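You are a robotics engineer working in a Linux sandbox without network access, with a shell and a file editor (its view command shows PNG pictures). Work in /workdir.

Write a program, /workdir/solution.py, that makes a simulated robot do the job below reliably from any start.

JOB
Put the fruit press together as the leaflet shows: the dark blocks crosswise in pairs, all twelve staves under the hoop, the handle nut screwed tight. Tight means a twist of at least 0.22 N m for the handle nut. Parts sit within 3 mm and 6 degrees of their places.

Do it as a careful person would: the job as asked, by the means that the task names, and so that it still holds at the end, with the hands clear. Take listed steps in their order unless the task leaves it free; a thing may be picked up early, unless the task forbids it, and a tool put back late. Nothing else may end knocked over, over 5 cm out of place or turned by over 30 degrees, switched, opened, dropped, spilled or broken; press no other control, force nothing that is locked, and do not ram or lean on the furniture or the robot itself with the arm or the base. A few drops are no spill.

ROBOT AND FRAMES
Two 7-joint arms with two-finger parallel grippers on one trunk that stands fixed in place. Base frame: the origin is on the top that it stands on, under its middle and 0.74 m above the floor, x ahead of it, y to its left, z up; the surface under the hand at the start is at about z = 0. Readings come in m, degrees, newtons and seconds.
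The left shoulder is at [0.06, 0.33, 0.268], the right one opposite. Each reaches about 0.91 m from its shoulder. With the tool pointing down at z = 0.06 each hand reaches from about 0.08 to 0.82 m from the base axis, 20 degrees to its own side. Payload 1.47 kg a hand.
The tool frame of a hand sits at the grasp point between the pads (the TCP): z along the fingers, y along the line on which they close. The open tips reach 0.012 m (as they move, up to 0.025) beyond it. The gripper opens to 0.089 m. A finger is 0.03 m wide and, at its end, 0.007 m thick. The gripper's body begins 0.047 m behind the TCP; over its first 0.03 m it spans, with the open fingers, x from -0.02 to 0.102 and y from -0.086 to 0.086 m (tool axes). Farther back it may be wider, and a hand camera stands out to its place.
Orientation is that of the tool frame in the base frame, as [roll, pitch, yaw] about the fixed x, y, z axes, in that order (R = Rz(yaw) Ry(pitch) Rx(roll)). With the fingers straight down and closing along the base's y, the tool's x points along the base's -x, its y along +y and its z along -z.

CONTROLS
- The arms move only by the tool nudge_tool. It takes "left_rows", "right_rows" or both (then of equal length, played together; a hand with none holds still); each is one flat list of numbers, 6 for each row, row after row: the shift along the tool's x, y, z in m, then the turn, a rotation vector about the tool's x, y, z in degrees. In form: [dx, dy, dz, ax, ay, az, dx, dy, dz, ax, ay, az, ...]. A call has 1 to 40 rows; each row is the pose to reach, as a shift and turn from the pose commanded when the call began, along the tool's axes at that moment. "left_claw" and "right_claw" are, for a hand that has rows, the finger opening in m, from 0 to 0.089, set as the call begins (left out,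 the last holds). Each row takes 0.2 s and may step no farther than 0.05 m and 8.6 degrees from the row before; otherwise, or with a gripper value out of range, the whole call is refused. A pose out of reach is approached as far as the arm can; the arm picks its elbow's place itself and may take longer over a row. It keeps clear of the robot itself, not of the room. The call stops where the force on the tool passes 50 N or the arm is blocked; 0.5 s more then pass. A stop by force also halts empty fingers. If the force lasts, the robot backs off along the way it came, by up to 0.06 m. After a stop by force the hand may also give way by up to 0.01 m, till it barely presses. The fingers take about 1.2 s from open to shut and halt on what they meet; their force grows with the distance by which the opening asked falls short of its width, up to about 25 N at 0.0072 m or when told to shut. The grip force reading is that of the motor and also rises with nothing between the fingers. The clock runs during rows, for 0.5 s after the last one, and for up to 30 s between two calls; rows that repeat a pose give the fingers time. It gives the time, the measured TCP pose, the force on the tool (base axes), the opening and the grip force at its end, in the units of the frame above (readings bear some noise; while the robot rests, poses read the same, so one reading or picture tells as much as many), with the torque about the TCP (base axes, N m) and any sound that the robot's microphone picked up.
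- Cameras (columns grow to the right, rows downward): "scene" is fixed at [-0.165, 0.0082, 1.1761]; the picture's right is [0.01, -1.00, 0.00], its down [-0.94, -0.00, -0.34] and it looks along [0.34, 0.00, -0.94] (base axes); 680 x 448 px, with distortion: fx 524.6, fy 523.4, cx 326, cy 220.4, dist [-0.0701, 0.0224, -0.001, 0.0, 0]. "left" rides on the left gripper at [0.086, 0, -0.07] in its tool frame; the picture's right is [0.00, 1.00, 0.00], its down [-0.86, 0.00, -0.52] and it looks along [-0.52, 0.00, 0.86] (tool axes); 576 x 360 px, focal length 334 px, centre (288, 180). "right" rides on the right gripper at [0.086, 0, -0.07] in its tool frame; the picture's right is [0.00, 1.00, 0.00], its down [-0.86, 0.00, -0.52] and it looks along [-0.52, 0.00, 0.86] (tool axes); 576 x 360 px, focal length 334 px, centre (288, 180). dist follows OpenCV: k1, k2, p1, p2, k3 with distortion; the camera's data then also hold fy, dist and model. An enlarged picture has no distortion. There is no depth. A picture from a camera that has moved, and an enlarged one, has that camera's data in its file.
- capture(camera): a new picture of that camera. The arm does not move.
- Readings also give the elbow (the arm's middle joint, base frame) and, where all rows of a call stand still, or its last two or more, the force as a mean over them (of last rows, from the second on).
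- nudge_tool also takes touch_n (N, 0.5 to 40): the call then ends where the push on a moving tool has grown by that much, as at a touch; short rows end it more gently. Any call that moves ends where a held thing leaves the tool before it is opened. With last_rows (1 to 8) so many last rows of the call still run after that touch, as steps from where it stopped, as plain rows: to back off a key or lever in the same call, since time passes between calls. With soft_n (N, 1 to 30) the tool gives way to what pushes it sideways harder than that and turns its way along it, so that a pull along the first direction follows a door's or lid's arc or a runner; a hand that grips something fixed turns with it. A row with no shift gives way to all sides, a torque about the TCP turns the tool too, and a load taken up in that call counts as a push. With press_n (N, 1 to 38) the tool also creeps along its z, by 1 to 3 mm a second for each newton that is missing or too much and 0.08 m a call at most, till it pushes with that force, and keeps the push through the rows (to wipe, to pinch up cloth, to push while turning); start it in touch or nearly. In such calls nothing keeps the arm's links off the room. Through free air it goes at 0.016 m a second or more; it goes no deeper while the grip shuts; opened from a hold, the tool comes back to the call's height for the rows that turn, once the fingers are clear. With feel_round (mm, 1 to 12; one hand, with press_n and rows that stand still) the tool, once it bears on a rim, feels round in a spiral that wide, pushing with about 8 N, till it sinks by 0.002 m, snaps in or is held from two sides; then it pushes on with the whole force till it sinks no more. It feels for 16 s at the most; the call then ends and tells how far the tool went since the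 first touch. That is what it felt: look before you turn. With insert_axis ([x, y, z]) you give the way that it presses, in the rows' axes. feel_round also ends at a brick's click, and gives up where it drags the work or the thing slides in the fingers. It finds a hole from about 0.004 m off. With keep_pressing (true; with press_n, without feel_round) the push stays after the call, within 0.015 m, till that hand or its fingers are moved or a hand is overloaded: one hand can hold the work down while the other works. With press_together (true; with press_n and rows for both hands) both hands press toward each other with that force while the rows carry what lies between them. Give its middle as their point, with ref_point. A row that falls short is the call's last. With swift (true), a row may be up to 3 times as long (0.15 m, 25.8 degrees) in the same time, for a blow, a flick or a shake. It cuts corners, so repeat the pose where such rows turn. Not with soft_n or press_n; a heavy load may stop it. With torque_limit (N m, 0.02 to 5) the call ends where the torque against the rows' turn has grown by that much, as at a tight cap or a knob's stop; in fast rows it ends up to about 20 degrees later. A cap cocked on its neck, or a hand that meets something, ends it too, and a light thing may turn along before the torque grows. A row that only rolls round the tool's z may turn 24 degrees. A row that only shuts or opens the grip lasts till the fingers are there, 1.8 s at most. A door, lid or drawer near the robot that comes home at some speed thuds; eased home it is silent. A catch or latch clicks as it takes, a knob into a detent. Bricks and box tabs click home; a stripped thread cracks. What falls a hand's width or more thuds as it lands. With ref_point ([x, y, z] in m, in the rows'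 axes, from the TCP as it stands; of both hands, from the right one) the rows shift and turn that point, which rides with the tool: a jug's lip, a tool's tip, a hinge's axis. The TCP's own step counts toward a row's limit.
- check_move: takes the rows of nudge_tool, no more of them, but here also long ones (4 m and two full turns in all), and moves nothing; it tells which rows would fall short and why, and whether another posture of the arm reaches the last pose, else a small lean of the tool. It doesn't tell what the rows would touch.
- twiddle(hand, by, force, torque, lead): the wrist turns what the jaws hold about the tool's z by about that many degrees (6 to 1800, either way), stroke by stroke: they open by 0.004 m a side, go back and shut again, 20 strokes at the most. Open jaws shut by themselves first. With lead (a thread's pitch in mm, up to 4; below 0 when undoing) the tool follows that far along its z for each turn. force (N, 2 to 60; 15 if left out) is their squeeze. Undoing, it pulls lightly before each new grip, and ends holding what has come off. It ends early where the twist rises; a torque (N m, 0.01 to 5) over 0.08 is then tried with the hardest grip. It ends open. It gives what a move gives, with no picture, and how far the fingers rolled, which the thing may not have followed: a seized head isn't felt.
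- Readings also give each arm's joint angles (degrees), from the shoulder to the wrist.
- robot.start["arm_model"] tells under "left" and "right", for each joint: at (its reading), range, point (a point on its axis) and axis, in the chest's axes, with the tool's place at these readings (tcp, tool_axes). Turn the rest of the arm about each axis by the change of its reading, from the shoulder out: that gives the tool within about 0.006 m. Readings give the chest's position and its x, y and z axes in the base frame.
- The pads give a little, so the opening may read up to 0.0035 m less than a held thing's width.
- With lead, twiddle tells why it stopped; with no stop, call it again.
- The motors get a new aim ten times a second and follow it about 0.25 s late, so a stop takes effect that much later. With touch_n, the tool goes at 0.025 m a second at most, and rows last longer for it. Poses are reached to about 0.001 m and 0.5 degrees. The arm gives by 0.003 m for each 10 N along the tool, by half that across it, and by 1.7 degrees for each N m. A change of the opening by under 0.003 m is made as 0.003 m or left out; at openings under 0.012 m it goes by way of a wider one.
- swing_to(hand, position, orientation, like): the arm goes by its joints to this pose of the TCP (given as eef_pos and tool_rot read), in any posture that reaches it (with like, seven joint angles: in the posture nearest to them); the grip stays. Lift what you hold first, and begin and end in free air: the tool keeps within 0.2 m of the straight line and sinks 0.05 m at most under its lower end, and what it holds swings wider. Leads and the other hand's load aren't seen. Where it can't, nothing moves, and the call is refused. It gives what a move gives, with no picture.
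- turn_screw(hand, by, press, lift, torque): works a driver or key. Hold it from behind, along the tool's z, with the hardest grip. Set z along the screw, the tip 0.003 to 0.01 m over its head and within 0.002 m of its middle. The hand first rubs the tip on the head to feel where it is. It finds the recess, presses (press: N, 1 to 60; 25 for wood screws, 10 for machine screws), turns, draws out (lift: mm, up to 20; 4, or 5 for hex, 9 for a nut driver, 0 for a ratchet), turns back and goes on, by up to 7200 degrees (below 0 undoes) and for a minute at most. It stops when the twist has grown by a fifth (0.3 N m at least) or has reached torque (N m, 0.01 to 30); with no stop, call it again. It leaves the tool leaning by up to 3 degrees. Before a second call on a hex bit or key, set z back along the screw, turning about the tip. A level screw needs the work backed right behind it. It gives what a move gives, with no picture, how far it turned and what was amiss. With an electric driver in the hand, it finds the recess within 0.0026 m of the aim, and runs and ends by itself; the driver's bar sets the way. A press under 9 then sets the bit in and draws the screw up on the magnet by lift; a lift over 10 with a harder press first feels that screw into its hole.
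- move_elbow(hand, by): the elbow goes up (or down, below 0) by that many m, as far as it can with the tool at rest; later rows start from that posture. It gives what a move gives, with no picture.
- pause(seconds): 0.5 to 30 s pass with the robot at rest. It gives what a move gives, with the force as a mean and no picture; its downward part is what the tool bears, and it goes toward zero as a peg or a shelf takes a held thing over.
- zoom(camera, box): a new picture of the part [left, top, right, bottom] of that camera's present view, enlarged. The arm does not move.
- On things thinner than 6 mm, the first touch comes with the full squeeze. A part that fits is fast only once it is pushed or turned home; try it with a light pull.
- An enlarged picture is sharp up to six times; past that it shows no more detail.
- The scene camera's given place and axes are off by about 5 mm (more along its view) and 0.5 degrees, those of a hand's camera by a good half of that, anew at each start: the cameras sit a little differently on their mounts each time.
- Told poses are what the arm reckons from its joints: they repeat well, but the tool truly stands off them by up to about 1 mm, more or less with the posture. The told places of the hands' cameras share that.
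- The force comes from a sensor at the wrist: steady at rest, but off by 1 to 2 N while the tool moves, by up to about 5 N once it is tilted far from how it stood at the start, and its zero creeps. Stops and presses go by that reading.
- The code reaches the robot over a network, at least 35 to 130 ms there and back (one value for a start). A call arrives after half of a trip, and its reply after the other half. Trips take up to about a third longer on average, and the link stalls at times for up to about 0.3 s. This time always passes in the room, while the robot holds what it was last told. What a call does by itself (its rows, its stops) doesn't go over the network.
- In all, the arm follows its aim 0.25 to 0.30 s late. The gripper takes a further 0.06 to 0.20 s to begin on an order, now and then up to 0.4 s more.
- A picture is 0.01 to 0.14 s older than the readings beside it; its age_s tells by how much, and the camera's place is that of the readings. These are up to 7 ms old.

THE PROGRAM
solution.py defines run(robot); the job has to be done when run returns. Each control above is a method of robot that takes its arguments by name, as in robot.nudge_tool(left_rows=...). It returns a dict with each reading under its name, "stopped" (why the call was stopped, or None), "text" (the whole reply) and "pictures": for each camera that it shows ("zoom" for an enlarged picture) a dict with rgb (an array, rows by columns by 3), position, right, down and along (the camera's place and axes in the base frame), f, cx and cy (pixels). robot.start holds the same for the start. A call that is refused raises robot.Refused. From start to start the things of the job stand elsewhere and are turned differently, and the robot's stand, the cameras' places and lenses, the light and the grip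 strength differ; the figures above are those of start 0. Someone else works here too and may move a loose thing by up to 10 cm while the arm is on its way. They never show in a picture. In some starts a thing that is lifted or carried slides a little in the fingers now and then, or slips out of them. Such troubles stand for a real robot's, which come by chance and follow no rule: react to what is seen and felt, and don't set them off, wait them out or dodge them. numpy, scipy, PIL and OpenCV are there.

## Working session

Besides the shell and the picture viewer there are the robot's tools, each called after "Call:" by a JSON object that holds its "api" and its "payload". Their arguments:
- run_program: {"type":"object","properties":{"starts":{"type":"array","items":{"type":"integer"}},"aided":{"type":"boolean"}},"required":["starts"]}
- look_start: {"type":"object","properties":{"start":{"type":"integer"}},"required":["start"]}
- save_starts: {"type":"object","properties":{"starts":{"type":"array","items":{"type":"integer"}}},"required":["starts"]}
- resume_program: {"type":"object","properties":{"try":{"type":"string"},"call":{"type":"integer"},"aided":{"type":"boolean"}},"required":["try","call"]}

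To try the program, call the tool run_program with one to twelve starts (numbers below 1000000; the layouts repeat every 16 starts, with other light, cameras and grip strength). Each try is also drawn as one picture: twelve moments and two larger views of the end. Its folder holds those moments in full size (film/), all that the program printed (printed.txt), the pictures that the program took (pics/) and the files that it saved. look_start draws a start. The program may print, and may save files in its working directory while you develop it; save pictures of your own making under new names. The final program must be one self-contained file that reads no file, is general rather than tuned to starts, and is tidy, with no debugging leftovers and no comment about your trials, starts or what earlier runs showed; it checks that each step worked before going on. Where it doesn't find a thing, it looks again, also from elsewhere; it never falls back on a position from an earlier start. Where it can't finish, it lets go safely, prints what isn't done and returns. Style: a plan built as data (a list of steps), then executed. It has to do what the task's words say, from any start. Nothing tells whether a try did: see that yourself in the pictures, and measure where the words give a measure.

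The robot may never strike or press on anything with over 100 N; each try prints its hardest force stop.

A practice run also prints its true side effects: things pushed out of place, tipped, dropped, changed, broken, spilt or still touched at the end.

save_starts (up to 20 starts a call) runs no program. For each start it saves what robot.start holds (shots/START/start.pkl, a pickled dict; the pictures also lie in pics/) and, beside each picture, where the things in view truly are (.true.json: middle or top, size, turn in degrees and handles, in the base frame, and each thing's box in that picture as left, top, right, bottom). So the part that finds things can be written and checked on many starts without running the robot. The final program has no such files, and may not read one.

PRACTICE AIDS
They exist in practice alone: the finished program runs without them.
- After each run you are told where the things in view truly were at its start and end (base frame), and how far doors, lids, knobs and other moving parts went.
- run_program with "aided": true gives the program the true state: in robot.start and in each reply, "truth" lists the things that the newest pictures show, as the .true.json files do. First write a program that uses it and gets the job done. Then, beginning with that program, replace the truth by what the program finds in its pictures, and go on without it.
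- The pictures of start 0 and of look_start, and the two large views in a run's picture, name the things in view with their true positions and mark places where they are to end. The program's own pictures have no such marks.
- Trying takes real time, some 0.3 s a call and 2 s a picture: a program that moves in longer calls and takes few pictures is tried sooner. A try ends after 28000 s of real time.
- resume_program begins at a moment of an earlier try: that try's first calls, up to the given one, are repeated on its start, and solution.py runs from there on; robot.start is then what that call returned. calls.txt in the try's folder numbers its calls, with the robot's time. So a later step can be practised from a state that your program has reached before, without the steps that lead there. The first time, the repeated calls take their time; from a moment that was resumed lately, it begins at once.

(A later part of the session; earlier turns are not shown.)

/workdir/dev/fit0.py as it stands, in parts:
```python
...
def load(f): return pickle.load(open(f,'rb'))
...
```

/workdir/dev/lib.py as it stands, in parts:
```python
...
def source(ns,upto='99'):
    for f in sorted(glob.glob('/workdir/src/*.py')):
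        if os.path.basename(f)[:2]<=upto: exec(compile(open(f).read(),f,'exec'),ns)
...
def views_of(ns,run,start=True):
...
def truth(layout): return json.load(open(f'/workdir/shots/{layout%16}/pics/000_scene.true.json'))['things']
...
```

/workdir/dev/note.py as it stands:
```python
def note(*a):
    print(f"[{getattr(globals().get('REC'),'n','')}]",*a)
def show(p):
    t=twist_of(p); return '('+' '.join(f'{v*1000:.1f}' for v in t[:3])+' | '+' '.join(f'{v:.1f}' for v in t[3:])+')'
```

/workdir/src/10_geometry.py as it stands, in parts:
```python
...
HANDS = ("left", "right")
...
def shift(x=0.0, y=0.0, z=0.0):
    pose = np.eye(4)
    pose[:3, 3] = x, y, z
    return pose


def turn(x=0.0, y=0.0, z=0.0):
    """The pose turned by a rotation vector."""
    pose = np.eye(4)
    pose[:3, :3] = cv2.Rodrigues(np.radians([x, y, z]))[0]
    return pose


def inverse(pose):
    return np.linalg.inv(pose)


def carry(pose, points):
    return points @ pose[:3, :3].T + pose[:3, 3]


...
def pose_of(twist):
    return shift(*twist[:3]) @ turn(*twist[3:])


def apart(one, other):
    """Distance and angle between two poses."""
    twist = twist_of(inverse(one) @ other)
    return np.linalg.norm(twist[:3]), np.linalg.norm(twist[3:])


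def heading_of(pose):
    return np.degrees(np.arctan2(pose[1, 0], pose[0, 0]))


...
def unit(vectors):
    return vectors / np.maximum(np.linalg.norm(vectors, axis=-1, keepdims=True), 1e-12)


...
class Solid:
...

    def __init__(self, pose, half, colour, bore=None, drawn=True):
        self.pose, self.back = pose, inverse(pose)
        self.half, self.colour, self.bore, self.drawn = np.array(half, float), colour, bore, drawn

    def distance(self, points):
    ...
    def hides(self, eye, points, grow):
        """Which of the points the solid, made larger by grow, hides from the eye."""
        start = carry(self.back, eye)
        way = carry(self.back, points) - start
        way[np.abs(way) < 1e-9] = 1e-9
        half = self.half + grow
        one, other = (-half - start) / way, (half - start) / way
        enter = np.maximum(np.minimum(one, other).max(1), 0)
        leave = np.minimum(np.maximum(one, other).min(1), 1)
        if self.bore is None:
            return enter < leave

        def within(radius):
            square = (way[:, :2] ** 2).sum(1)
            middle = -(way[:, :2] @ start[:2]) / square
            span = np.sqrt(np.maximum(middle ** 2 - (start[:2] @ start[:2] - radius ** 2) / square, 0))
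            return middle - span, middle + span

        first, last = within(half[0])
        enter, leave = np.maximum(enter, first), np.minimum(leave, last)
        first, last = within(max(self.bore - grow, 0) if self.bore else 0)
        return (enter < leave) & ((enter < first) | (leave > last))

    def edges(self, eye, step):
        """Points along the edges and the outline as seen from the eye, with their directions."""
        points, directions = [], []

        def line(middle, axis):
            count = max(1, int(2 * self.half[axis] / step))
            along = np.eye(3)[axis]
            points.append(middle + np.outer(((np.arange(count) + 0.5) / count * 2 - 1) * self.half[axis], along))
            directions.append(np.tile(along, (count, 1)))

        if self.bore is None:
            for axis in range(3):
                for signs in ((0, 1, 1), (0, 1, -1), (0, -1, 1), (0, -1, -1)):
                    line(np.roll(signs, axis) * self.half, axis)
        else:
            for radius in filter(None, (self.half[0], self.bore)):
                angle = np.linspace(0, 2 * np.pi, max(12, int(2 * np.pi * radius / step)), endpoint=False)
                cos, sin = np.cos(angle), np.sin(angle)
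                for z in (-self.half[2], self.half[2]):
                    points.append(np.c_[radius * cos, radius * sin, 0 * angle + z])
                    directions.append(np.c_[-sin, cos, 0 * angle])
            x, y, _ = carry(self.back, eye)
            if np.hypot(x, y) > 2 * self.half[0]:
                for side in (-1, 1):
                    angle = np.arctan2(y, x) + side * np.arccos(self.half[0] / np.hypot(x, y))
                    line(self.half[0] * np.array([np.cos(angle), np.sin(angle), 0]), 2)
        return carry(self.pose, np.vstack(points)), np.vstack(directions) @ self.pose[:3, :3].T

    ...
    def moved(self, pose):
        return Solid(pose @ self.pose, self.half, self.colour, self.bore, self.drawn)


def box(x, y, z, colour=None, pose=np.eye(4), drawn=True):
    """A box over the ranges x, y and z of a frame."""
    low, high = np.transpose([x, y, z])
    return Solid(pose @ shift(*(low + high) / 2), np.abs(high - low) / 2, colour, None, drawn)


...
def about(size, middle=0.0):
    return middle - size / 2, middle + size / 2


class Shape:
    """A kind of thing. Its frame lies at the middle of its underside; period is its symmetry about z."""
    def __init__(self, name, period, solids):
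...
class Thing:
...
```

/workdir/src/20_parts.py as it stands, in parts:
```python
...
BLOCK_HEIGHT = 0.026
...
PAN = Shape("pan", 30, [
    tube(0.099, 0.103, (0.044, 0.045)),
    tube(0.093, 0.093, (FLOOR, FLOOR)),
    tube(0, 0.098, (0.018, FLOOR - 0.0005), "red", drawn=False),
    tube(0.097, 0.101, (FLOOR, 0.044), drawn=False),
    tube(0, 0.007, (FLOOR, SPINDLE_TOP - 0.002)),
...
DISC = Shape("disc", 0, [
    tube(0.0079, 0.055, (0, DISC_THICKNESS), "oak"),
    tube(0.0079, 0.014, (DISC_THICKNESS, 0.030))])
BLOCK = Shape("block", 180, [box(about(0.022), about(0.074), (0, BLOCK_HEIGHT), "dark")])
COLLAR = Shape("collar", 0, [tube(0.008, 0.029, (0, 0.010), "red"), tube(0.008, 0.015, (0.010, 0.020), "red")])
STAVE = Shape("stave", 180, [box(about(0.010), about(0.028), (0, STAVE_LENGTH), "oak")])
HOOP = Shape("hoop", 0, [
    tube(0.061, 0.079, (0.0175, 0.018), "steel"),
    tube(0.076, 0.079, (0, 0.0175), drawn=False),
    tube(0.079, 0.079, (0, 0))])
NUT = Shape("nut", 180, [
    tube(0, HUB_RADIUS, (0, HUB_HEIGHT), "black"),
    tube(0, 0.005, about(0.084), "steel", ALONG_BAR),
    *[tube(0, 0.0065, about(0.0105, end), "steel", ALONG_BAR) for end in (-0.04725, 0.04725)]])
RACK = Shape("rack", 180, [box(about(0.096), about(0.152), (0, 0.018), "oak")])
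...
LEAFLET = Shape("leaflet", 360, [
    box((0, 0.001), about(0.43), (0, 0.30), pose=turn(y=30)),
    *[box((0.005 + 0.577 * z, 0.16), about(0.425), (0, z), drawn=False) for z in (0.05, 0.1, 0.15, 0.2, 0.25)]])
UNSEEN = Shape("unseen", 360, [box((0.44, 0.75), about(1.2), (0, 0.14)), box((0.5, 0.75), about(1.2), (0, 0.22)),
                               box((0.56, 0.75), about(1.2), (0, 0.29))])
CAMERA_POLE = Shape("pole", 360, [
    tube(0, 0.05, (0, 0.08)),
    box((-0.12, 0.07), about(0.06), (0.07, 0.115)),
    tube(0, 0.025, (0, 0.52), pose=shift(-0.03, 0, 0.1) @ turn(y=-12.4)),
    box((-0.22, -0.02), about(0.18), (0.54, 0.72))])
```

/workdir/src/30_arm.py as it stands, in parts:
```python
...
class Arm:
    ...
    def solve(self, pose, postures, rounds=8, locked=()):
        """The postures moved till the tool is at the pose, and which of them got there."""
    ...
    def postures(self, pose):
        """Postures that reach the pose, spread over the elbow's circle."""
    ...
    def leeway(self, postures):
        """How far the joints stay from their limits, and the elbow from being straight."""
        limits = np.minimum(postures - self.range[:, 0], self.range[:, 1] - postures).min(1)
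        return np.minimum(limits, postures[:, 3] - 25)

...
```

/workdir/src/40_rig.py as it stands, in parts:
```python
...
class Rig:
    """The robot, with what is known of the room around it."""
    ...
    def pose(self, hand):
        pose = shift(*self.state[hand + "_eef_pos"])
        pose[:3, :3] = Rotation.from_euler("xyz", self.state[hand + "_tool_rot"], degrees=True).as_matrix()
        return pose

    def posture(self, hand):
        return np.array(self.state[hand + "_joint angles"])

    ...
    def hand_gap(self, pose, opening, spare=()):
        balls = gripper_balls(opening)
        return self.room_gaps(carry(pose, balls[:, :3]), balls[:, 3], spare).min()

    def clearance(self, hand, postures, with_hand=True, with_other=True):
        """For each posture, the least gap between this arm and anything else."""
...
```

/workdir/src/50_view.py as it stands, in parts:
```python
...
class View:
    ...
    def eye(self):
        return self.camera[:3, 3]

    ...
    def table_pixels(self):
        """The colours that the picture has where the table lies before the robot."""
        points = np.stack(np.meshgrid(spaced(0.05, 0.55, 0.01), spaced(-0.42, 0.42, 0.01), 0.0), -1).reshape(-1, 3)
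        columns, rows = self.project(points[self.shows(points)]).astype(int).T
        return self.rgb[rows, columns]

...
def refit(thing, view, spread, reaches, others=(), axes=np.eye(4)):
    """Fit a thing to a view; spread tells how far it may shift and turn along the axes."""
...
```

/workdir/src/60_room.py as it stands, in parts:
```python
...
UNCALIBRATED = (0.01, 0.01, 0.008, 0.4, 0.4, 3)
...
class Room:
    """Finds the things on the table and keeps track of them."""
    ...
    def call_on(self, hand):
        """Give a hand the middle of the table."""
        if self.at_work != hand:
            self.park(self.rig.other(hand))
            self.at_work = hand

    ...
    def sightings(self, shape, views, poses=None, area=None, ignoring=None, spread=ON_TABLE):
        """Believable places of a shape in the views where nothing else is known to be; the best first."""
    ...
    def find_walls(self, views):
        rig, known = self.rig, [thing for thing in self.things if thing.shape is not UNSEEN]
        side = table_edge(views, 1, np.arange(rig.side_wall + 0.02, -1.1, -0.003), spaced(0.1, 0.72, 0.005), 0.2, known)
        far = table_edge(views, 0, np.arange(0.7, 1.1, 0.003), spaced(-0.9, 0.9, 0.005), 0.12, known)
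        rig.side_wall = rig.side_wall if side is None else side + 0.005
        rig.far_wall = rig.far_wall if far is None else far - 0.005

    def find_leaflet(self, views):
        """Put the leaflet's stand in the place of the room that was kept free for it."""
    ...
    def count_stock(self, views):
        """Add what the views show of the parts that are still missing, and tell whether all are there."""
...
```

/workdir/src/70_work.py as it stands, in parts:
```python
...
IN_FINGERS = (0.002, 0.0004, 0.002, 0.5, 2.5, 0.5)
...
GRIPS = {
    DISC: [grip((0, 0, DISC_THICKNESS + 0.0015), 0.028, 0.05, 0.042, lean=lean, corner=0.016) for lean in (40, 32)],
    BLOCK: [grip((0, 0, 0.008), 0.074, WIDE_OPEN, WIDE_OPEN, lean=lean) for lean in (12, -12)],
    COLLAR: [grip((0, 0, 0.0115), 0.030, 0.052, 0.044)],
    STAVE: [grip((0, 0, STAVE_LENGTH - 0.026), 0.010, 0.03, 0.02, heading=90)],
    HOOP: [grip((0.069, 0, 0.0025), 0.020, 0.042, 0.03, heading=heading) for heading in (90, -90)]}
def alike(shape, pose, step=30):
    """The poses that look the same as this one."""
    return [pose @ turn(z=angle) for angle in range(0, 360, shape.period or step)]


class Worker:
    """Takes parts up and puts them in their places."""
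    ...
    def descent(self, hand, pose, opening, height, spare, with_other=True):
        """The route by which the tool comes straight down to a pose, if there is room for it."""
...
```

View /workdir/tmp/a.png

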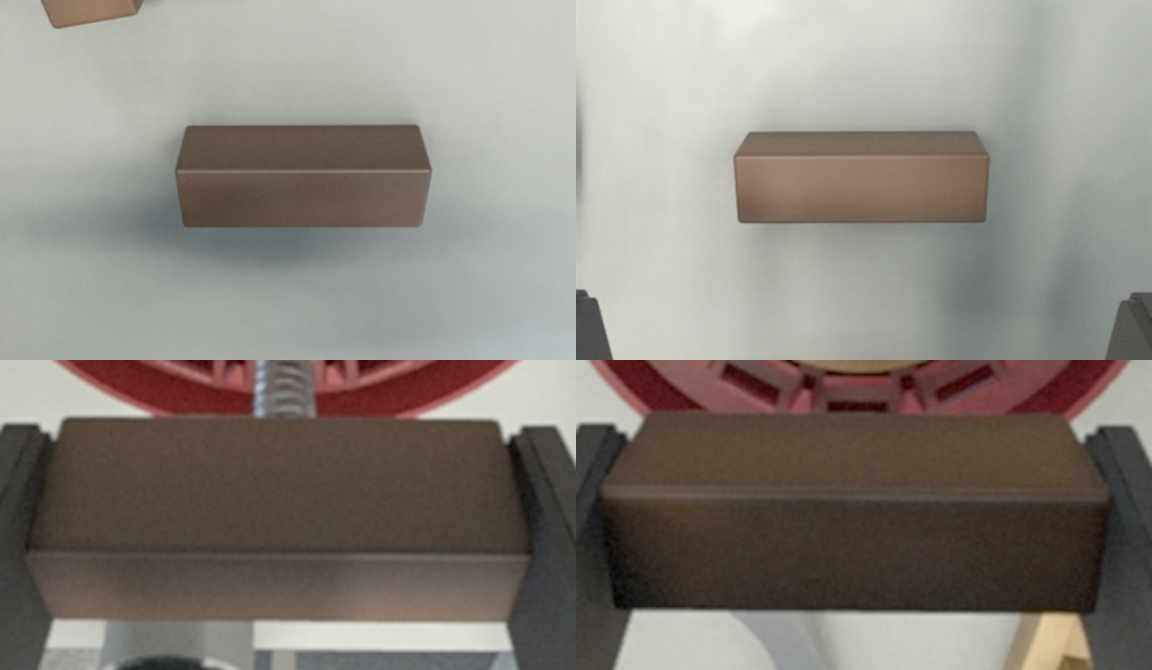

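```bash
cd /workdir; python3 - <<'E'
import re
s=open('src/10_geometry.py').read()
s=s.replace('''    def __init__(self, pose, half, colour, bore=None, drawn=True):
        self.pose, self.back = pose, inverse(pose)
        self.half, self.colour, self.bore, self.drawn = np.array(half, float), colour, bore, drawn
''','''    def __init__(self, pose, half, colour, bore=None, drawn=True, rounding=0.0):
        self.pose, self.back, self.half = pose, inverse(pose), np.array(half, float)
        self.colour, self.bore, self.drawn, self.rounding = colour, bore, drawn, rounding
''')
s=s.replace('''        points, directions = [], []

        def line(middle, axis):
            count = max(1, int(2 * self.half[axis] / step))
            along = np.eye(3)[axis]
            points.append(middle + np.outer(((np.arange(count) + 0.5) / count * 2 - 1) * self.half[axis], along))
            directions.append(np.tile(along, (count, 1)))

        if self.bore is None:
            for axis in range(3):
                for signs in ((0, 1, 1), (0, 1, -1), (0, -1, 1), (0, -1, -1)):
                    line(np.roll(signs, axis) * self.half, axis)
        else:
''','''        points, directions, eye, inner = [], [], carry(self.back, eye), self.half - self.rounding

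        def line(middle, axis):
            count = max(1, int(2 * inner[axis] / step))
            along = np.eye(3)[axis]
            points.append(middle + np.outer(((np.arange(count) + 0.5) / count * 2 - 1) * inner[axis], along))
            directions.append(np.tile(along, (count, 1)))

        if self.bore is None:
            for axis in range(3):
                for signs in np.roll([(0, 1, 1), (0, 1, -1), (0, -1, 1), (0, -1, -1)], axis, 1):
                    faces_seen = np.sum(signs * eye > inner)
                    outward = unit(np.cross(np.eye(3)[axis], eye - signs * inner) if faces_seen == 1 else signs)
                    if faces_seen:
                        line(signs * inner + self.rounding * outward * np.sign(outward @ signs), axis)
        else:
''')
s=s.replace("            x, y, _ = carry(self.back, eye)\n","            x, y, _ = eye\n")
s=s.replace("        half = self.half + grow\n","        half = self.half + grow - 0.5 * self.rounding\n")
s=s.replace("self.bore, self.drawn)\n\n\ndef box(x, y, z, colour=None, pose=np.eye(4), drawn=True):","self.bore, self.drawn, self.rounding)\n\n\ndef box(x, y, z, colour=None, pose=np.eye(4), drawn=True, rounding=0.0):")
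s=s.replace("colour, None, drawn)","colour, None, drawn, rounding)")
open('src/10_geometry.py','w').write(s)
E
cat > dev/t_round.py <<'E'
import sys;sys.path.insert(0,'/workdir/dev')
from lib import *
source(globals());exec(open('dev/note.py').read())
cases={'runs/011_start33':{'left':[0.0005,-0.0013,-0.0072,0.2026,-0.1922,-0.3977]},'runs/011_start39':{'right':[-0.0028,-0.0014,0.0043,-0.227,0.3169,-0.1882],'left':[-0.0017,-0.0019,-0.0005,-0.2386,0.1842,0.1948]}}
for run,ns in (('runs/011_start33',[(87,1),(94,1),(109,0),(114,0)]),('runs/011_start39',[(68,0),(74,0),(90,0),(95,0)])):
    rig,vs=views_of(globals(),run)
    for h,e in cases[run].items(): rig.camera_error[h]=pose_of(np.array(e))
    rig.table_colour={h:np.array([170,175,165.]) for h in HANDS}
    for n,_ in ns:
        v=[v for v in vs if v.n==n][0]
        for r in (0,.001,.0015,.002,.0025):
            sh=Shape('block',180,[box(about(0.022), about(0.074), (0, BLOCK_HEIGHT), "dark",rounding=r)])
            ms=[]
            for g in GRIPS[BLOCK]:
                t=Thing(sh,v.tool@inverse(g.pose));ms.append((refit(t,v,IN_FINGERS,(0.003, 0.002, 0.001, 0.0006, 0.0004),axes=v.tool),t))
            m,t=min(ms,key=lambda p:apart(p[0].pose,p[1].pose)[1]-30*p[0].edges)
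            print(run[-2:],n,r,show(inverse(t.pose)@m.pose),np.round(m[1:],2))
E
python3 dev/t_round.py
```

```text
33 87 0 (2.5 -0.2 -2.5 | -0.1 -0.2 0.1) [0.99 1.   0.82]
33 87 0.001 (1.6 -0.2 -1.7 | -0.1 -0.6 0.1) [0.98 1.   0.86]
33 87 0.0015 (0.5 -0.4 -1.0 | -0.1 -0.5 0.1) [0.98 1.   0.87]
33 87 0.002 (-0.5 -0.5 -0.4 | -0.1 -0.6 0.1) [0.95 1.   0.86]
33 87 0.0025 (-1.6 -0.7 0.3 | -0.1 -0.6 0.0) [0.93 1.   0.86]
33 94 0 (3.0 -0.0 -2.3 | -0.1 -1.1 0.1) [0.94 1.   0.74]
33 94 0.001 (0.9 -0.6 -1.1 | -0.2 -1.0 0.1) [0.96 1.   0.86]
33 94 0.0015 (-0.2 -0.7 -0.4 | -0.2 -1.0 0.0) [0.95 1.   0.86]
33 94 0.002 (-1.3 -0.9 0.2 | -0.2 -0.9 0.0) [0.97 1.   0.87]
33 94 0.0025 (-2.4 -1.0 0.9 | -0.2 -0.8 -0.0) [0.95 1.   0.87]
33 109 0 (0.9 0.4 -6.0 | 0.0 4.3 0.0) [0.91 1.   0.88]
33 109 0.001 (-0.4 0.1 -3.8 | 0.0 3.9 0.1) [0.92 1.   0.88]
33 109 0.0015 (-0.9 0.1 -2.9 | -0.0 3.7 0.0) [0.91 1.   0.89]
33 109 0.002 (-1.6 -0.1 -1.7 | -0.0 3.5 0.0) [0.97 1.   0.97]
33 109 0.0025 (-2.7 -0.2 -0.1 | -0.1 3.6 0.0) [0.98 1.   0.91]
33 114 0 (0.8 0.1 -5.8 | -0.0 4.6 0.0) [0.83 0.91 0.79]
33 114 0.001 (-0.3 0.1 -3.9 | 0.0 4.2 0.1) [0.85 0.91 0.87]
33 114 0.0015 (-0.6 0.1 -3.0 | 0.0 3.9 0.1) [0.84 0.92 0.89]
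33 114 0.002 (-1.3 0.2 -1.8 | 0.1 3.7 0.2) [0.84 0.92 0.89]
33 114 0.0025 (-2.0 -0.0 -0.7 | 0.0 3.5 0.1) [0.89 0.92 1.  ]
39 68 0 (1.5 0.1 -3.8 | 0.0 4.8 0.0) [0.95 0.99 0.8 ]
39 68 0.001 (0.0 -0.3 -1.6 | -0.0 4.5 -0.0) [0.94 0.98 0.87]
39 68 0.0015 (-1.3 -0.0 0.3 | 0.0 4.5 0.1) [1.   0.98 0.98]
39 68 0.002 (-1.6 -0.0 0.9 | 0.0 4.2 0.1) [1.   0.98 1.  ]
39 68 0.0025 (-2.0 -0.0 1.6 | 0.1 4.1 0.1) [1.   0.98 1.  ]
39 74 0 (1.7 0.1 -1.8 | 0.0 -0.8 0.1) [0.79 0.72 0.79]
39 74 0.001 (0.4 0.2 0.2 | 0.1 -1.0 0.1) [0.84 0.71 0.91]
39 74 0.0015 (-0.1 0.3 1.0 | 0.1 -1.0 0.1) [0.83 0.74 0.91]
39 74 0.002 (-0.9 0.5 2.1 | 0.1 -1.2 0.1) [0.8  0.76 0.87]
39 74 0.0025 (-1.2 0.6 2.8 | 0.1 -1.5 0.0) [0.79 0.76 0.88]
39 90 0 (0.2 0.3 -4.8 | -0.1 2.8 0.2) [0.86 0.93 0.89]
39 90 0.001 (-1.3 -0.1 -2.4 | -0.2 2.6 0.2) [0.97 0.92 0.89]
39 90 0.0015 (-2.1 -0.2 -1.3 | -0.2 2.5 0.2) [1.   0.93 0.88]
39 90 0.002 (-2.8 -0.4 -0.2 | -0.2 2.5 0.1) [0.99 0.93 0.88]
39 90 0.0025 (-3.5 -0.6 0.8 | -0.2 2.4 0.1) [0.99 0.94 0.88]
39 95 0 (0.8 0.1 -4.1 | 0.0 2.1 0.2) [0.81 0.63 0.82]
39 95 0.001 (-0.7 -0.1 -1.9 | 0.0 1.9 0.2) [0.85 0.65 0.88]
39 95 0.0015 (-1.4 -0.3 -0.9 | -0.0 1.9 0.2) [0.88 0.67 0.88]
39 95 0.002 (-2.0 -0.4 -0.0 | -0.1 1.9 0.2) [0.89 0.66 0.88]
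39 95 0.0025 (-2.6 -0.5 0.8 | -0.2 1.8 0.1) [0.89 0.66 0.88]
```

```bash
cd /workdir; cat dev/t_hunt.py; cat dev/fake.py; python3 - <<'E'
import pickle
s=pickle.load(open('/workdir/shots/0/start.pkl','rb'))
print(s['arm_model']['left']['range'],s['arm_model']['right']['range'], s.keys())
E
```

```text
import sys;sys.path.insert(0,'/workdir/dev')
from lib import *
source(globals())
FLAT=(.01,.01,1e-5,1e-3,1e-3,10)
def spins(shape,rest=np.eye(4),step=10): return [turn(z=a)@rest for a in range(0,shape.period or 1,step)]
LY=shift(z=.015)@turn(y=90)@shift(z=-.022)
run=sys.argv[1];rig,vs=views_of(globals(),run)
for h in HANDS: rig.table_colour[h]=np.median(np.vstack([v.table_pixels() for v in vs if v.hand==h and v.n]),0)
ims=[];known=list(rig.things)
res={id(v):[] for v in vs}
for shape,poses,kw in [(PAN,[np.eye(4)],{}),(LEAFLET,[turn(z=a) for a in range(-12,13,2)],dict(area=((.42,-.5),(.75,.5)),most=1)),(FULL_RACK,spins(RACK,step=5),dict(most=3)),(DISC,spins(DISC),{}),(HOOP,spins(HOOP),{}),(COLLAR,spins(COLLAR),{}),(BLOCK,spins(BLOCK),{}),(NUT,[turn(z=a)@LY for a in range(0,360,10)],{})]:
    t=time.time();al=[]
    for i,v in enumerate(vs):
        for p in hunt(v,shape,poses,known,**kw):
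            m=refit(Thing(shape,p),v,FLAT,(.006,.004,.002,.002),known);al.append((m,i))
    al.sort(key=lambda x:-x[0].edges*x[0].colour*min(1,x[0].share+.3));out=[]
    for m,i in al:
        c=carry(m.pose,shape.middle)
        for o in out:
            if np.linalg.norm(carry(o[0][0].pose,shape.middle)-c)<.6*shape.radius: o.append((m,i));break
        else: out.append([(m,i)])
    print(shape.name,round(time.time()-t,1))
    cnt={'block':4,'rack':2}.get(shape.name,1)
    for k,o in enumerate(out[:cnt+2]):
        print('  ',o[0][0].pose[:2,3].round(3),round(heading_of(o[0][0].pose)),' '.join(f'v{i}:{m.edges:.2f}/{m.colour:.2f}/{m.share:.2f}' for m,i in o[:4]))
        if k<cnt: known.append(Thing(shape,o[0][0].pose))
sheet([draw(v,known[1:],known,label=str(i)) for i,v in enumerate(vs)][:9],3)
"""kinematic stand-in for the robot, to try the planning offline"""
import pickle,sys,numpy as np
ns={}
exec(compile(open('/workdir/solution.py').read(),'solution.py','exec'),ns)
from scipy.spatial.transform import Rotation
class Fake:
    class Refused(Exception): pass
    def __init__(s,n):
        s.start=pickle.load(open(f'/workdir/shots/{n}/start.pkl','rb')); s.st=dict(s.start)
    def swing_to(s,hand,position,orientation,like):
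        s.st=dict(s.st); s.st[hand+'_eef_pos']=position; s.st[hand+'_tool_rot']=orientation; s.st[hand+'_joint angles']=like; s.st['clock']+=1; return s.st
    def capture(s,camera): return s.st
if __name__=='__main__':
    import os; os.chdir('/workdir/tmp')
    for n in sys.argv[1:]:
        print('==',n); ns['run'](Fake(n))
[[-175.0, 175.0], [-116.0, 118.0], [-175.0, 175.0], [-3.0, 181.0], [-175.0, 175.0], [-95.0, 178.0], [-175.0, 175.0]] [[-175.0, 175.0], [-116.0, 118.0], [-175.0, 175.0], [-3.0, 181.0], [-175.0, 175.0], [-95.0, 178.0], [-175.0, 175.0]] dict_keys(['stopped', 'text', 'clock', 'left_eef_pos', 'left_tool_rot', 'left_contact_force', 'left_torque', 'left_opening', 'left_grasp_force', 'left_joint angles', 'left_elbow', 'right_eef_pos', 'right_tool_rot', 'right_contact_force', 'right_torque', 'right_opening', 'right_grasp_force', 'right_joint angles', 'right_elbow', 'chest position', 'chest axes', 'pictures', 'arm_model'])
```

```bash
cd /workdir; sed -i 's/BLOCK = Shape("block", 180, \[box(about(0.022), about(0.074), (0, BLOCK_HEIGHT), "dark")\])/BLOCK = Shape("block", 180, [box(about(0.022), about(0.074), (0, BLOCK_HEIGHT), "dark", rounding=0.0017)])/; s/(0, STAVE_LENGTH), "oak")\])/(0, STAVE_LENGTH), "oak", rounding=0.001)])/' src/20_parts.py
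cat > dev/mk_rooms.py <<'E'
import sys;sys.path.insert(0,'/workdir/dev')
from lib import *
source(globals());note=lambda *a:None
out={}
for run in sorted(glob.glob('runs/00[89]_start*'))[int(sys.argv[1])::2]:
    L=int(run.split('start')[1])%16
    rig,vs=views_of(globals(),run);room=Room(rig)
    rig2=Rig(rig.robot);rig.side_wall=rig2.side_wall
    for h in HANDS: rig.table_colour[h]=np.median(np.vstack([v.table_pixels() for v in vs if v.hand==h and v.n]),0)
    rig.things.append(Thing(UNSEEN,np.eye(4)))
    p=[t for t in truth(L) if t['name']=='press pan']
    pans=room.sightings(PAN,vs[2:],spread=UNCALIBRATED)
    yaw=p[0]['yaw']+90 if p else 0
    room.pan=Thing(PAN,shift(*pans[0].pose[:2,3])@turn(z=yaw));rig.things.append(room.pan)
    room.find_walls(vs);room.find_leaflet(vs);room.find_walls(vs);ok=room.count_stock(vs)
    print(L,ok,yaw,round(rig.side_wall,2),[(t.shape.name,t.pose[:2,3].round(2).tolist()) for t in rig.things if t.shape is not STAVE][1:],flush=True)
    pickle.dump(dict(things=[(t.shape.name,t.pose) for t in rig.things],side=rig.side_wall,far=rig.far_wall),open(f'tmp/room{L}.pkl','wb'))
E
(python3 dev/mk_rooms.py 0 > tmp/r0.txt 2>&1 &  python3 dev/mk_rooms.py 1 > tmp/r1.txt 2>&1; wait); cat tmp/r0.txt tmp/r1.txt | sed "s/[]['(),]//g" | sort -n
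```

```text
0 True 0.0 -0.7 pan 0.36 -0.07 leaflet 0.56 -0.03 rack 0.46 -0.28 rack 0.46 0.14 disc 0.12 0.04 hoop 0.23 -0.29 collar 0.23 -0.46 block 0.47 0.38 block 0.35 0.15 block 0.45 0.28 block 0.11 0.22 nut 0.46 -0.49
1 True 0.0 -0.71 pan 0.36 -0.07 leaflet 0.59 -0.12 rack 0.48 -0.28 rack 0.5 0.17 disc 0.24 0.12 hoop 0.27 -0.29 collar 0.23 -0.46 block 0.36 0.13 block 0.31 0.22 block 0.4 0.4 block 0.09 0.2 nut 0.46 -0.46
2 True 0.0 -0.56 pan 0.36 0.08 leaflet 0.57 0.16 rack 0.49 -0.13 rack 0.47 0.33 disc 0.31 0.34 hoop 0.47 -0.31 collar 0.26 -0.27 block 0.12 0.23 block 0.17 0.46 block 0.39 0.45 block 0.5 0.5 nut 0.12 -0.03
3 True 6.0 -0.61 pan 0.24 0.08 leaflet 0.57 -0.03 rack 0.46 -0.19 rack 0.47 0.25 disc 0.54 0.44 hoop 0.15 -0.15 collar 0.27 -0.32 block 0.23 0.26 block 0.33 0.29 block 0.36 0.4 block 0.47 0.04 nut 0.49 -0.4
4 True 0.0 -0.46 pan 0.31 0.17 leaflet 0.52 0.2 rack 0.41 0.37 rack 0.44 -0.05 disc 0.27 0.39 hoop 0.27 -0.03 collar 0.08 -0.1 block 0.04 0.46 block 0.13 0.2 block 0.26 0.53 block 0.55 0.53 nut 0.33 -0.33
5 True 0.0 -0.66 pan 0.36 -0.02 leaflet 0.59 -0.04 rack 0.51 0.19 rack 0.47 -0.25 disc 0.29 0.16 hoop 0.3 -0.24 collar 0.15 -0.06 block 0.31 0.31 block 0.4 0.22 block 0.35 0.43 block 0.43 0.32 nut 0.44 -0.39
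6 True 20.0 -0.81 pan 0.21 -0.06 leaflet 0.57 -0.14 rack 0.48 -0.02 rack 0.43 -0.38 disc 0.59 0.2 hoop 0.22 -0.34 collar 0.13 -0.57 block 0.34 0.16 block 0.44 0.15 block 0.17 0.13 block 0.39 0.25 nut 0.53 -0.51
7 True 269.0 -0.51 pan 0.29 0.14 leaflet 0.57 0.15 rack 0.47 0.25 rack 0.49 -0.09 disc 0.54 0.45 hoop 0.33 -0.08 collar 0.16 -0.14 block 0.33 0.31 block 0.37 0.38 block 0.17 0.34 block 0.19 0.48 nut 0.46 -0.22
8 True 0.0 -0.55 pan 0.35 0.08 leaflet 0.59 0.07 rack 0.48 0.27 rack 0.47 -0.14 disc 0.34 0.3 hoop 0.29 -0.13 collar 0.41 -0.28 block 0.6 0.4 block 0.46 0.44 block 0.1 0.23 block 0.25 0.45 nut 0.15 -0.17
9 True 0.0 -0.51 pan 0.36 0.13 leaflet 0.57 0.11 rack 0.49 -0.07 rack 0.48 0.33 disc 0.33 0.33 hoop 0.33 -0.1 collar 0.12 0.0 block 0.38 0.45 block 0.21 0.47 block 0.58 0.42 block 0.44 0.54 nut 0.39 -0.29
10 True 0.0 -0.91 pan 0.36 -0.27 leaflet 0.58 -0.25 rack 0.39 -0.47 rack 0.5 -0.08 disc 0.24 -0.05 hoop 0.16 -0.5 collar 0.32 -0.62 block 0.13 0.06 block 0.4 0.16 block 0.52 0.11 block 0.39 -0.02 nut 0.41 -0.71
11 True 0.0 -0.71 pan 0.36 -0.07 leaflet 0.56 -0.09 rack 0.47 0.13 rack 0.45 -0.27 disc 0.29 0.14 hoop 0.24 -0.29 collar 0.24 -0.49 block 0.37 0.33 block 0.57 0.21 block 0.06 0.17 block 0.44 0.27 nut 0.41 -0.47
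12 True 0.0 -0.55 pan 0.31 0.09 leaflet 0.54 0.06 rack 0.4 0.29 rack 0.43 -0.14 disc 0.25 0.37 hoop 0.22 -0.13 collar 0.01 -0.18 block 0.49 0.42 block 0.28 0.55 block 0.12 0.22 block 0.39 0.45 nut 0.27 -0.33
13 True 0.0 -0.61 pan 0.31 0.03 leaflet 0.52 -0.02 rack 0.44 -0.17 rack 0.41 0.26 disc 0.24 0.23 hoop 0.25 -0.23 collar 0.17 -0.43 block 0.51 0.39 block 0.34 0.46 block 0.29 0.37 block 0.05 0.14 nut 0.47 -0.38
14 True 0.0 -0.61 pan 0.36 0.03 leaflet 0.57 0.04 rack 0.47 -0.2 rack 0.49 0.23 disc 0.14 0.18 hoop 0.2 -0.17 collar 0.41 -0.34 block 0.45 0.38 block 0.36 0.47 block 0.32 0.37 block 0.56 0.39 nut 0.55 -0.37
15 True 0.0 -0.62 pan 0.36 0.03 leaflet 0.58 0.08 rack 0.48 -0.18 rack 0.5 0.27 disc 0.36 0.28 hoop 0.33 -0.18 collar 0.26 -0.34 block 0.48 0.44 block 0.19 0.13 block 0.22 0.42 block 0.22 0.29 nut 0.46 -0.38
```

```bash
cd /workdir; cat >> dev/lib.py <<'E'
class Fake:
    """kinematic stand-in"""
    class Refused(Exception): pass
    def __init__(s,ns,L):
        s.ns=ns;s.start=pickle.load(open(f'/workdir/shots/{L}/start.pkl','rb'));s.st=dict(s.start);s.n=0
    def swing_to(s,hand,position,orientation,like):
        s.st=dict(s.st);s.st[hand+'_eef_pos']=position;s.st[hand+'_tool_rot']=orientation;s.st[hand+'_joint angles']=like;s.n+=1;return s.st
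    def nudge_tool(s,**k):
        from scipy.spatial.transform import Rotation as R
        s.st=dict(s.st);s.n+=1
        for h in('left','right'):
            if h+'_rows' in k:
                p0=s.rig.pose(h);q=s.rig.posture(h)[None]
                for row in np.reshape(k[h+'_rows'],(-1,6)):
                    p=p0@s.ns['pose_of'](row);q,ok=s.rig.arms[h].solve(p,q)
                s.st[h+'_eef_pos']=p[:3,3].tolist();s.st[h+'_tool_rot']=R.from_matrix(p[:3,:3]).as_euler('xyz',degrees=True).tolist();s.st[h+'_joint angles']=q[0].tolist()
                if h+'_claw' in k: s.st[h+'_opening']=k[h+'_claw']
        return s.st
def fake_room(ns,L):
    f=Fake(ns,L);rig=ns['Rig'](f);f.rig=rig;room=ns['Room'](rig);d=pickle.load(open(f'/workdir/tmp/room{L}.pkl','rb'))
    sh={ns[k].name:ns[k] for k in'PAN DISC BLOCK COLLAR STAVE HOOP NUT RACK LEAFLET UNSEEN CAMERA_POLE'.split()}
    rig.things[:]=[ns['Thing'](sh[n],p) for n,p in d['things']];rig.side_wall=d['side'];rig.far_wall=d['far']
    room.pan=[t for t in rig.things if t.shape is ns['PAN']][0]
    return rig,room
E
cat > dev/t_reach.py <<'E'
import sys;sys.path.insert(0,'/workdir/dev')
from lib import *
source(globals());note=lambda *a:None
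for L in range(int(sys.argv[1]),16,2):
    rig,room=fake_room(globals(),L);w=Worker(rig,room);res={}
    for hand in HANDS:
        try: room.call_on(hand)
        except Trouble as e: print('park',e)
        for t in rig.things:
            if t.shape in GRIPS and t.shape is not STAVE or t.shape is STAVE and rig.things.index(t)%3==0:
                c=[]
                for hold in GRIPS[t.shape]:
                    for p in alike(t.shape,t.pose):
                        r=w.descent(hand,p@hold.pose,hold.approach,.09,[t]); c+=[r.cost] if r else []
                res.setdefault(t,[]).append(round(min(c),1) if c else None)
    print(L,' '.join(f'{t.shape.name[:2]}:{a}/{b}' for t,(a,b) in res.items()).replace('None','-'),flush=True)
E
time (python3 dev/t_reach.py 0 > tmp/r0.txt 2>&1 &  python3 dev/t_reach.py 1 > tmp/r1.txt 2>&1; wait); cat tmp/r0.txt tmp/r1.txt | sort -n
```

```text
0 st:0.2/0.2 st:-/0.2 st:0.2/0.3 st:0.2/0.3 di:0.2/0.5 ho:0.3/1.1 co:-/1.4 bl:0.2/- bl:0.9/0.6 bl:0.6/1.5 bl:-/-
1 st:-/0.2 st:-/0.2 st:0.2/0.2 st:0.2/0.2 di:0.2/0.2 ho:0.2/0.7 co:-/1.4 bl:0.2/0.2 bl:0.5/0.2 bl:0.3/- bl:-/-
2 st:0.3/0.2 st:0.3/0.2 st:0.3/- st:0.2/- di:0.3/0.3 ho:-/0.1 co:0.3/4.1 bl:-/- bl:-/- bl:0.6/- bl:0.3/-
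3 st:-/0.1 st:1.8/0.1 st:0.2/- st:0.3/1.0 di:0.3/- ho:0.2/0.8 co:0.4/2.9 bl:1.4/0.3 bl:1.2/0.3 bl:0.3/- bl:0.3/0.2
4 st:0.3/- st:0.2/- st:0.3/0.2 st:0.3/0.2 di:0.4/0.8 ho:0.2/0.3 co:1.0/- bl:-/- bl:-/- bl:0.4/- bl:0.4/-
5 st:0.2/- st:0.2/- st:-/0.1 st:-/0.1 di:0.2/0.3 ho:0.1/0.3 co:0.2/0.6 bl:0.8/0.2 bl:1.0/0.4 bl:0.3/- bl:0.6/0.5
6 st:0.2/0.3 st:0.2/0.3 st:-/0.2 st:-/0.2 di:0.1/0.3 ho:0.6/1.3 co:-/1.0 bl:0.5/0.6 bl:0.5/0.5 bl:0.7/0.4 bl:0.3/0.4
7 st:0.2/- st:0.2/- st:0.3/0.1 st:0.2/0.1 di:0.3/- ho:0.2/0.2 co:0.7/3.6 bl:0.5/0.2 bl:0.4/- bl:-/- bl:1.1/-
8 st:0.2/- st:0.2/- st:0.3/0.2 st:0.3/0.2 di:0.2/0.3 ho:0.2/0.2 co:-/0.1 bl:0.3/- bl:0.4/- bl:-/- bl:0.8/-
9 st:0.3/0.1 st:0.3/0.1 st:0.3/- st:0.2/- di:0.3/0.5 ho:0.2/0.2 co:0.8/0.7 bl:0.4/- bl:1.0/- bl:0.8/- bl:0.3/-
10 st:-/0.2 st:-/0.2 st:0.2/0.2 st:0.2/0.2 di:0.1/0.2 ho:-/0.8 co:-/0.1 bl:-/- bl:0.3/0.6 bl:0.2/0.2 bl:0.4/0.2
11 st:0.2/0.2 st:0.2/0.2 st:1.0/0.2 st:-/0.2 di:0.2/0.2 ho:0.1/1.0 co:-/1.1 bl:0.3/0.6 bl:1.2/- bl:2.6/- bl:0.7/-
12 st:0.3/0.2 st:0.3/0.2 st:0.3/0.1 st:0.3/0.2 di:0.4/0.3 ho:0.2/0.3 co:-/- bl:0.4/- bl:0.4/- bl:-/- bl:0.5/-
13 st:0.3/0.1 st:0.3/0.2 st:0.2/0.4 st:0.2/0.2 di:0.3/0.3 ho:0.2/0.7 co:-/- bl:0.3/- bl:0.3/- bl:1.0/0.3 bl:1.2/-
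14 st:0.3/0.2 st:0.3/0.2 st:0.2/0.2 st:0.2/- di:0.4/0.7 ho:0.1/0.8 co:-/0.2 bl:0.2/- bl:0.3/- bl:0.4/1.4 bl:0.4/-
15 st:-/0.1 st:0.3/0.1 st:0.2/- st:0.2/- di:0.2/0.3 ho:0.2/0.3 co:0.7/2.9 bl:0.4/- bl:0.8/0.3 bl:1.3/- bl:1.5/0.4
real	0m57.793s
user	1m46.128s
sys	0m5.995s
```

```bash
cd /workdir; cat > dev/t_reach2.py <<'E'
import sys;sys.path.insert(0,'/workdir/dev')
from lib import *
source(globals());note=lambda *a:None
for L,name,xy,hand in [(0,'block',(.11,.22),'left'),(2,'block',(.12,.23),'left'),(2,'block',(.17,.46),'left'),(4,'block',(.04,.46),'left'),(7,'block',(.17,.34),'left'),(10,'block',(.13,.06),'left'),(12,'collar',(.01,-.18),'right'),(13,'collar',(.17,-.43),'right')]:
    rig,room=fake_room(globals(),L);w=Worker(rig,room);room.call_on(hand);arm=rig.arms[hand]
    t=min(rig.things,key=lambda t:np.linalg.norm(t.pose[:2,3]-xy))
    print(L,name,t.pose[:2,3],round(heading_of(t.pose)),'dist',np.linalg.norm(t.pose[:2,3]-arm.shoulder[:2]).round(3))
    for hold in GRIPS[t.shape]:
        for p in alike(t.shape,t.pose,90):
            pose=p@hold.pose;Q=arm.postures(pose)
            if len(Q):
                g=rig.clearance(hand,Q,False);lw=arm.leeway(Q);i=np.argmax(np.minimum(g*1000,lw*3))
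            print('   gap',round(rig.hand_gap(pose,hold.approach,[t]),3),len(Q),(g[i].round(3),lw[i].round(),Q[i].round()) if len(Q) else '')
E
python3 dev/t_reach2.py | sed 's/np.float64//g'
```

```text
0 block [0.1136 0.2184] 153 dist 0.124
   gap 0.01 0 
   gap 0.01 0 
   gap 0.01 0 
   gap 0.01 0 
2 block [0.1166 0.2255] 145 dist 0.119
   gap 0.01 0 
   gap 0.01 0 
   gap 0.01 0 
   gap 0.01 0 
2 block [0.1692 0.459 ] 125 dist 0.169
   gap 0.01 12 ((0.041), (3.0), array([-16., -82., -90., 178., -78.,  78., -74.]))
   gap 0.01 0 
   gap 0.01 0 
   gap 0.01 11 ((0.041), (3.0), array([-16., -82., -90., 178., -78.,  78., 106.]))
4 block [0.0421 0.4623] 55 dist 0.134
   gap 0.01 2 ((0.02), (1.0), array([ -39., -105.,  -90.,  180.,  -86.,  117., -163.]))
   gap 0.01 0 
   gap 0.01 0 
   gap 0.01 3 ((0.033), (1.0), array([ -39., -105.,  -90.,  180.,  -86.,  117.,   17.]))
7 block [0.1736 0.34  ] 13 dist 0.114
   gap 0.01 0 
   gap 0.01 0 
   gap 0.01 0 
   gap 0.01 0 
10 block [0.1333 0.0623] 124 dist 0.278
   gap -0.006 38 ((0.058), (11.0), array([133., -25., -75., 170., -81.,  25.,  78.]))
   gap -0.001 35 ((0.064), (19.0), array([ 156.,  -85.,  -90.,  150.,  -76.,   90., -110.]))
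   gap -0.001 36 ((0.064), (24.0), array([146.,  -5., -75., 157.,  -3.,  36.,  18.]))
   gap -0.006 34 ((0.04), (24.0), array([ -28.,  -20.,   90.,  157., -118.,  -21.,  -50.]))
12 collar [ 0.0137 -0.183 ] 0 dist 0.154
   gap 0.014 0 
   gap 0.014 0 
   gap 0.014 0 
   gap 0.014 0 
13 collar [ 0.1736 -0.4293] 0 dist 0.151
   gap 0.014 0 
   gap 0.014 0 
   gap 0.014 0 
   gap 0.014 0 
```

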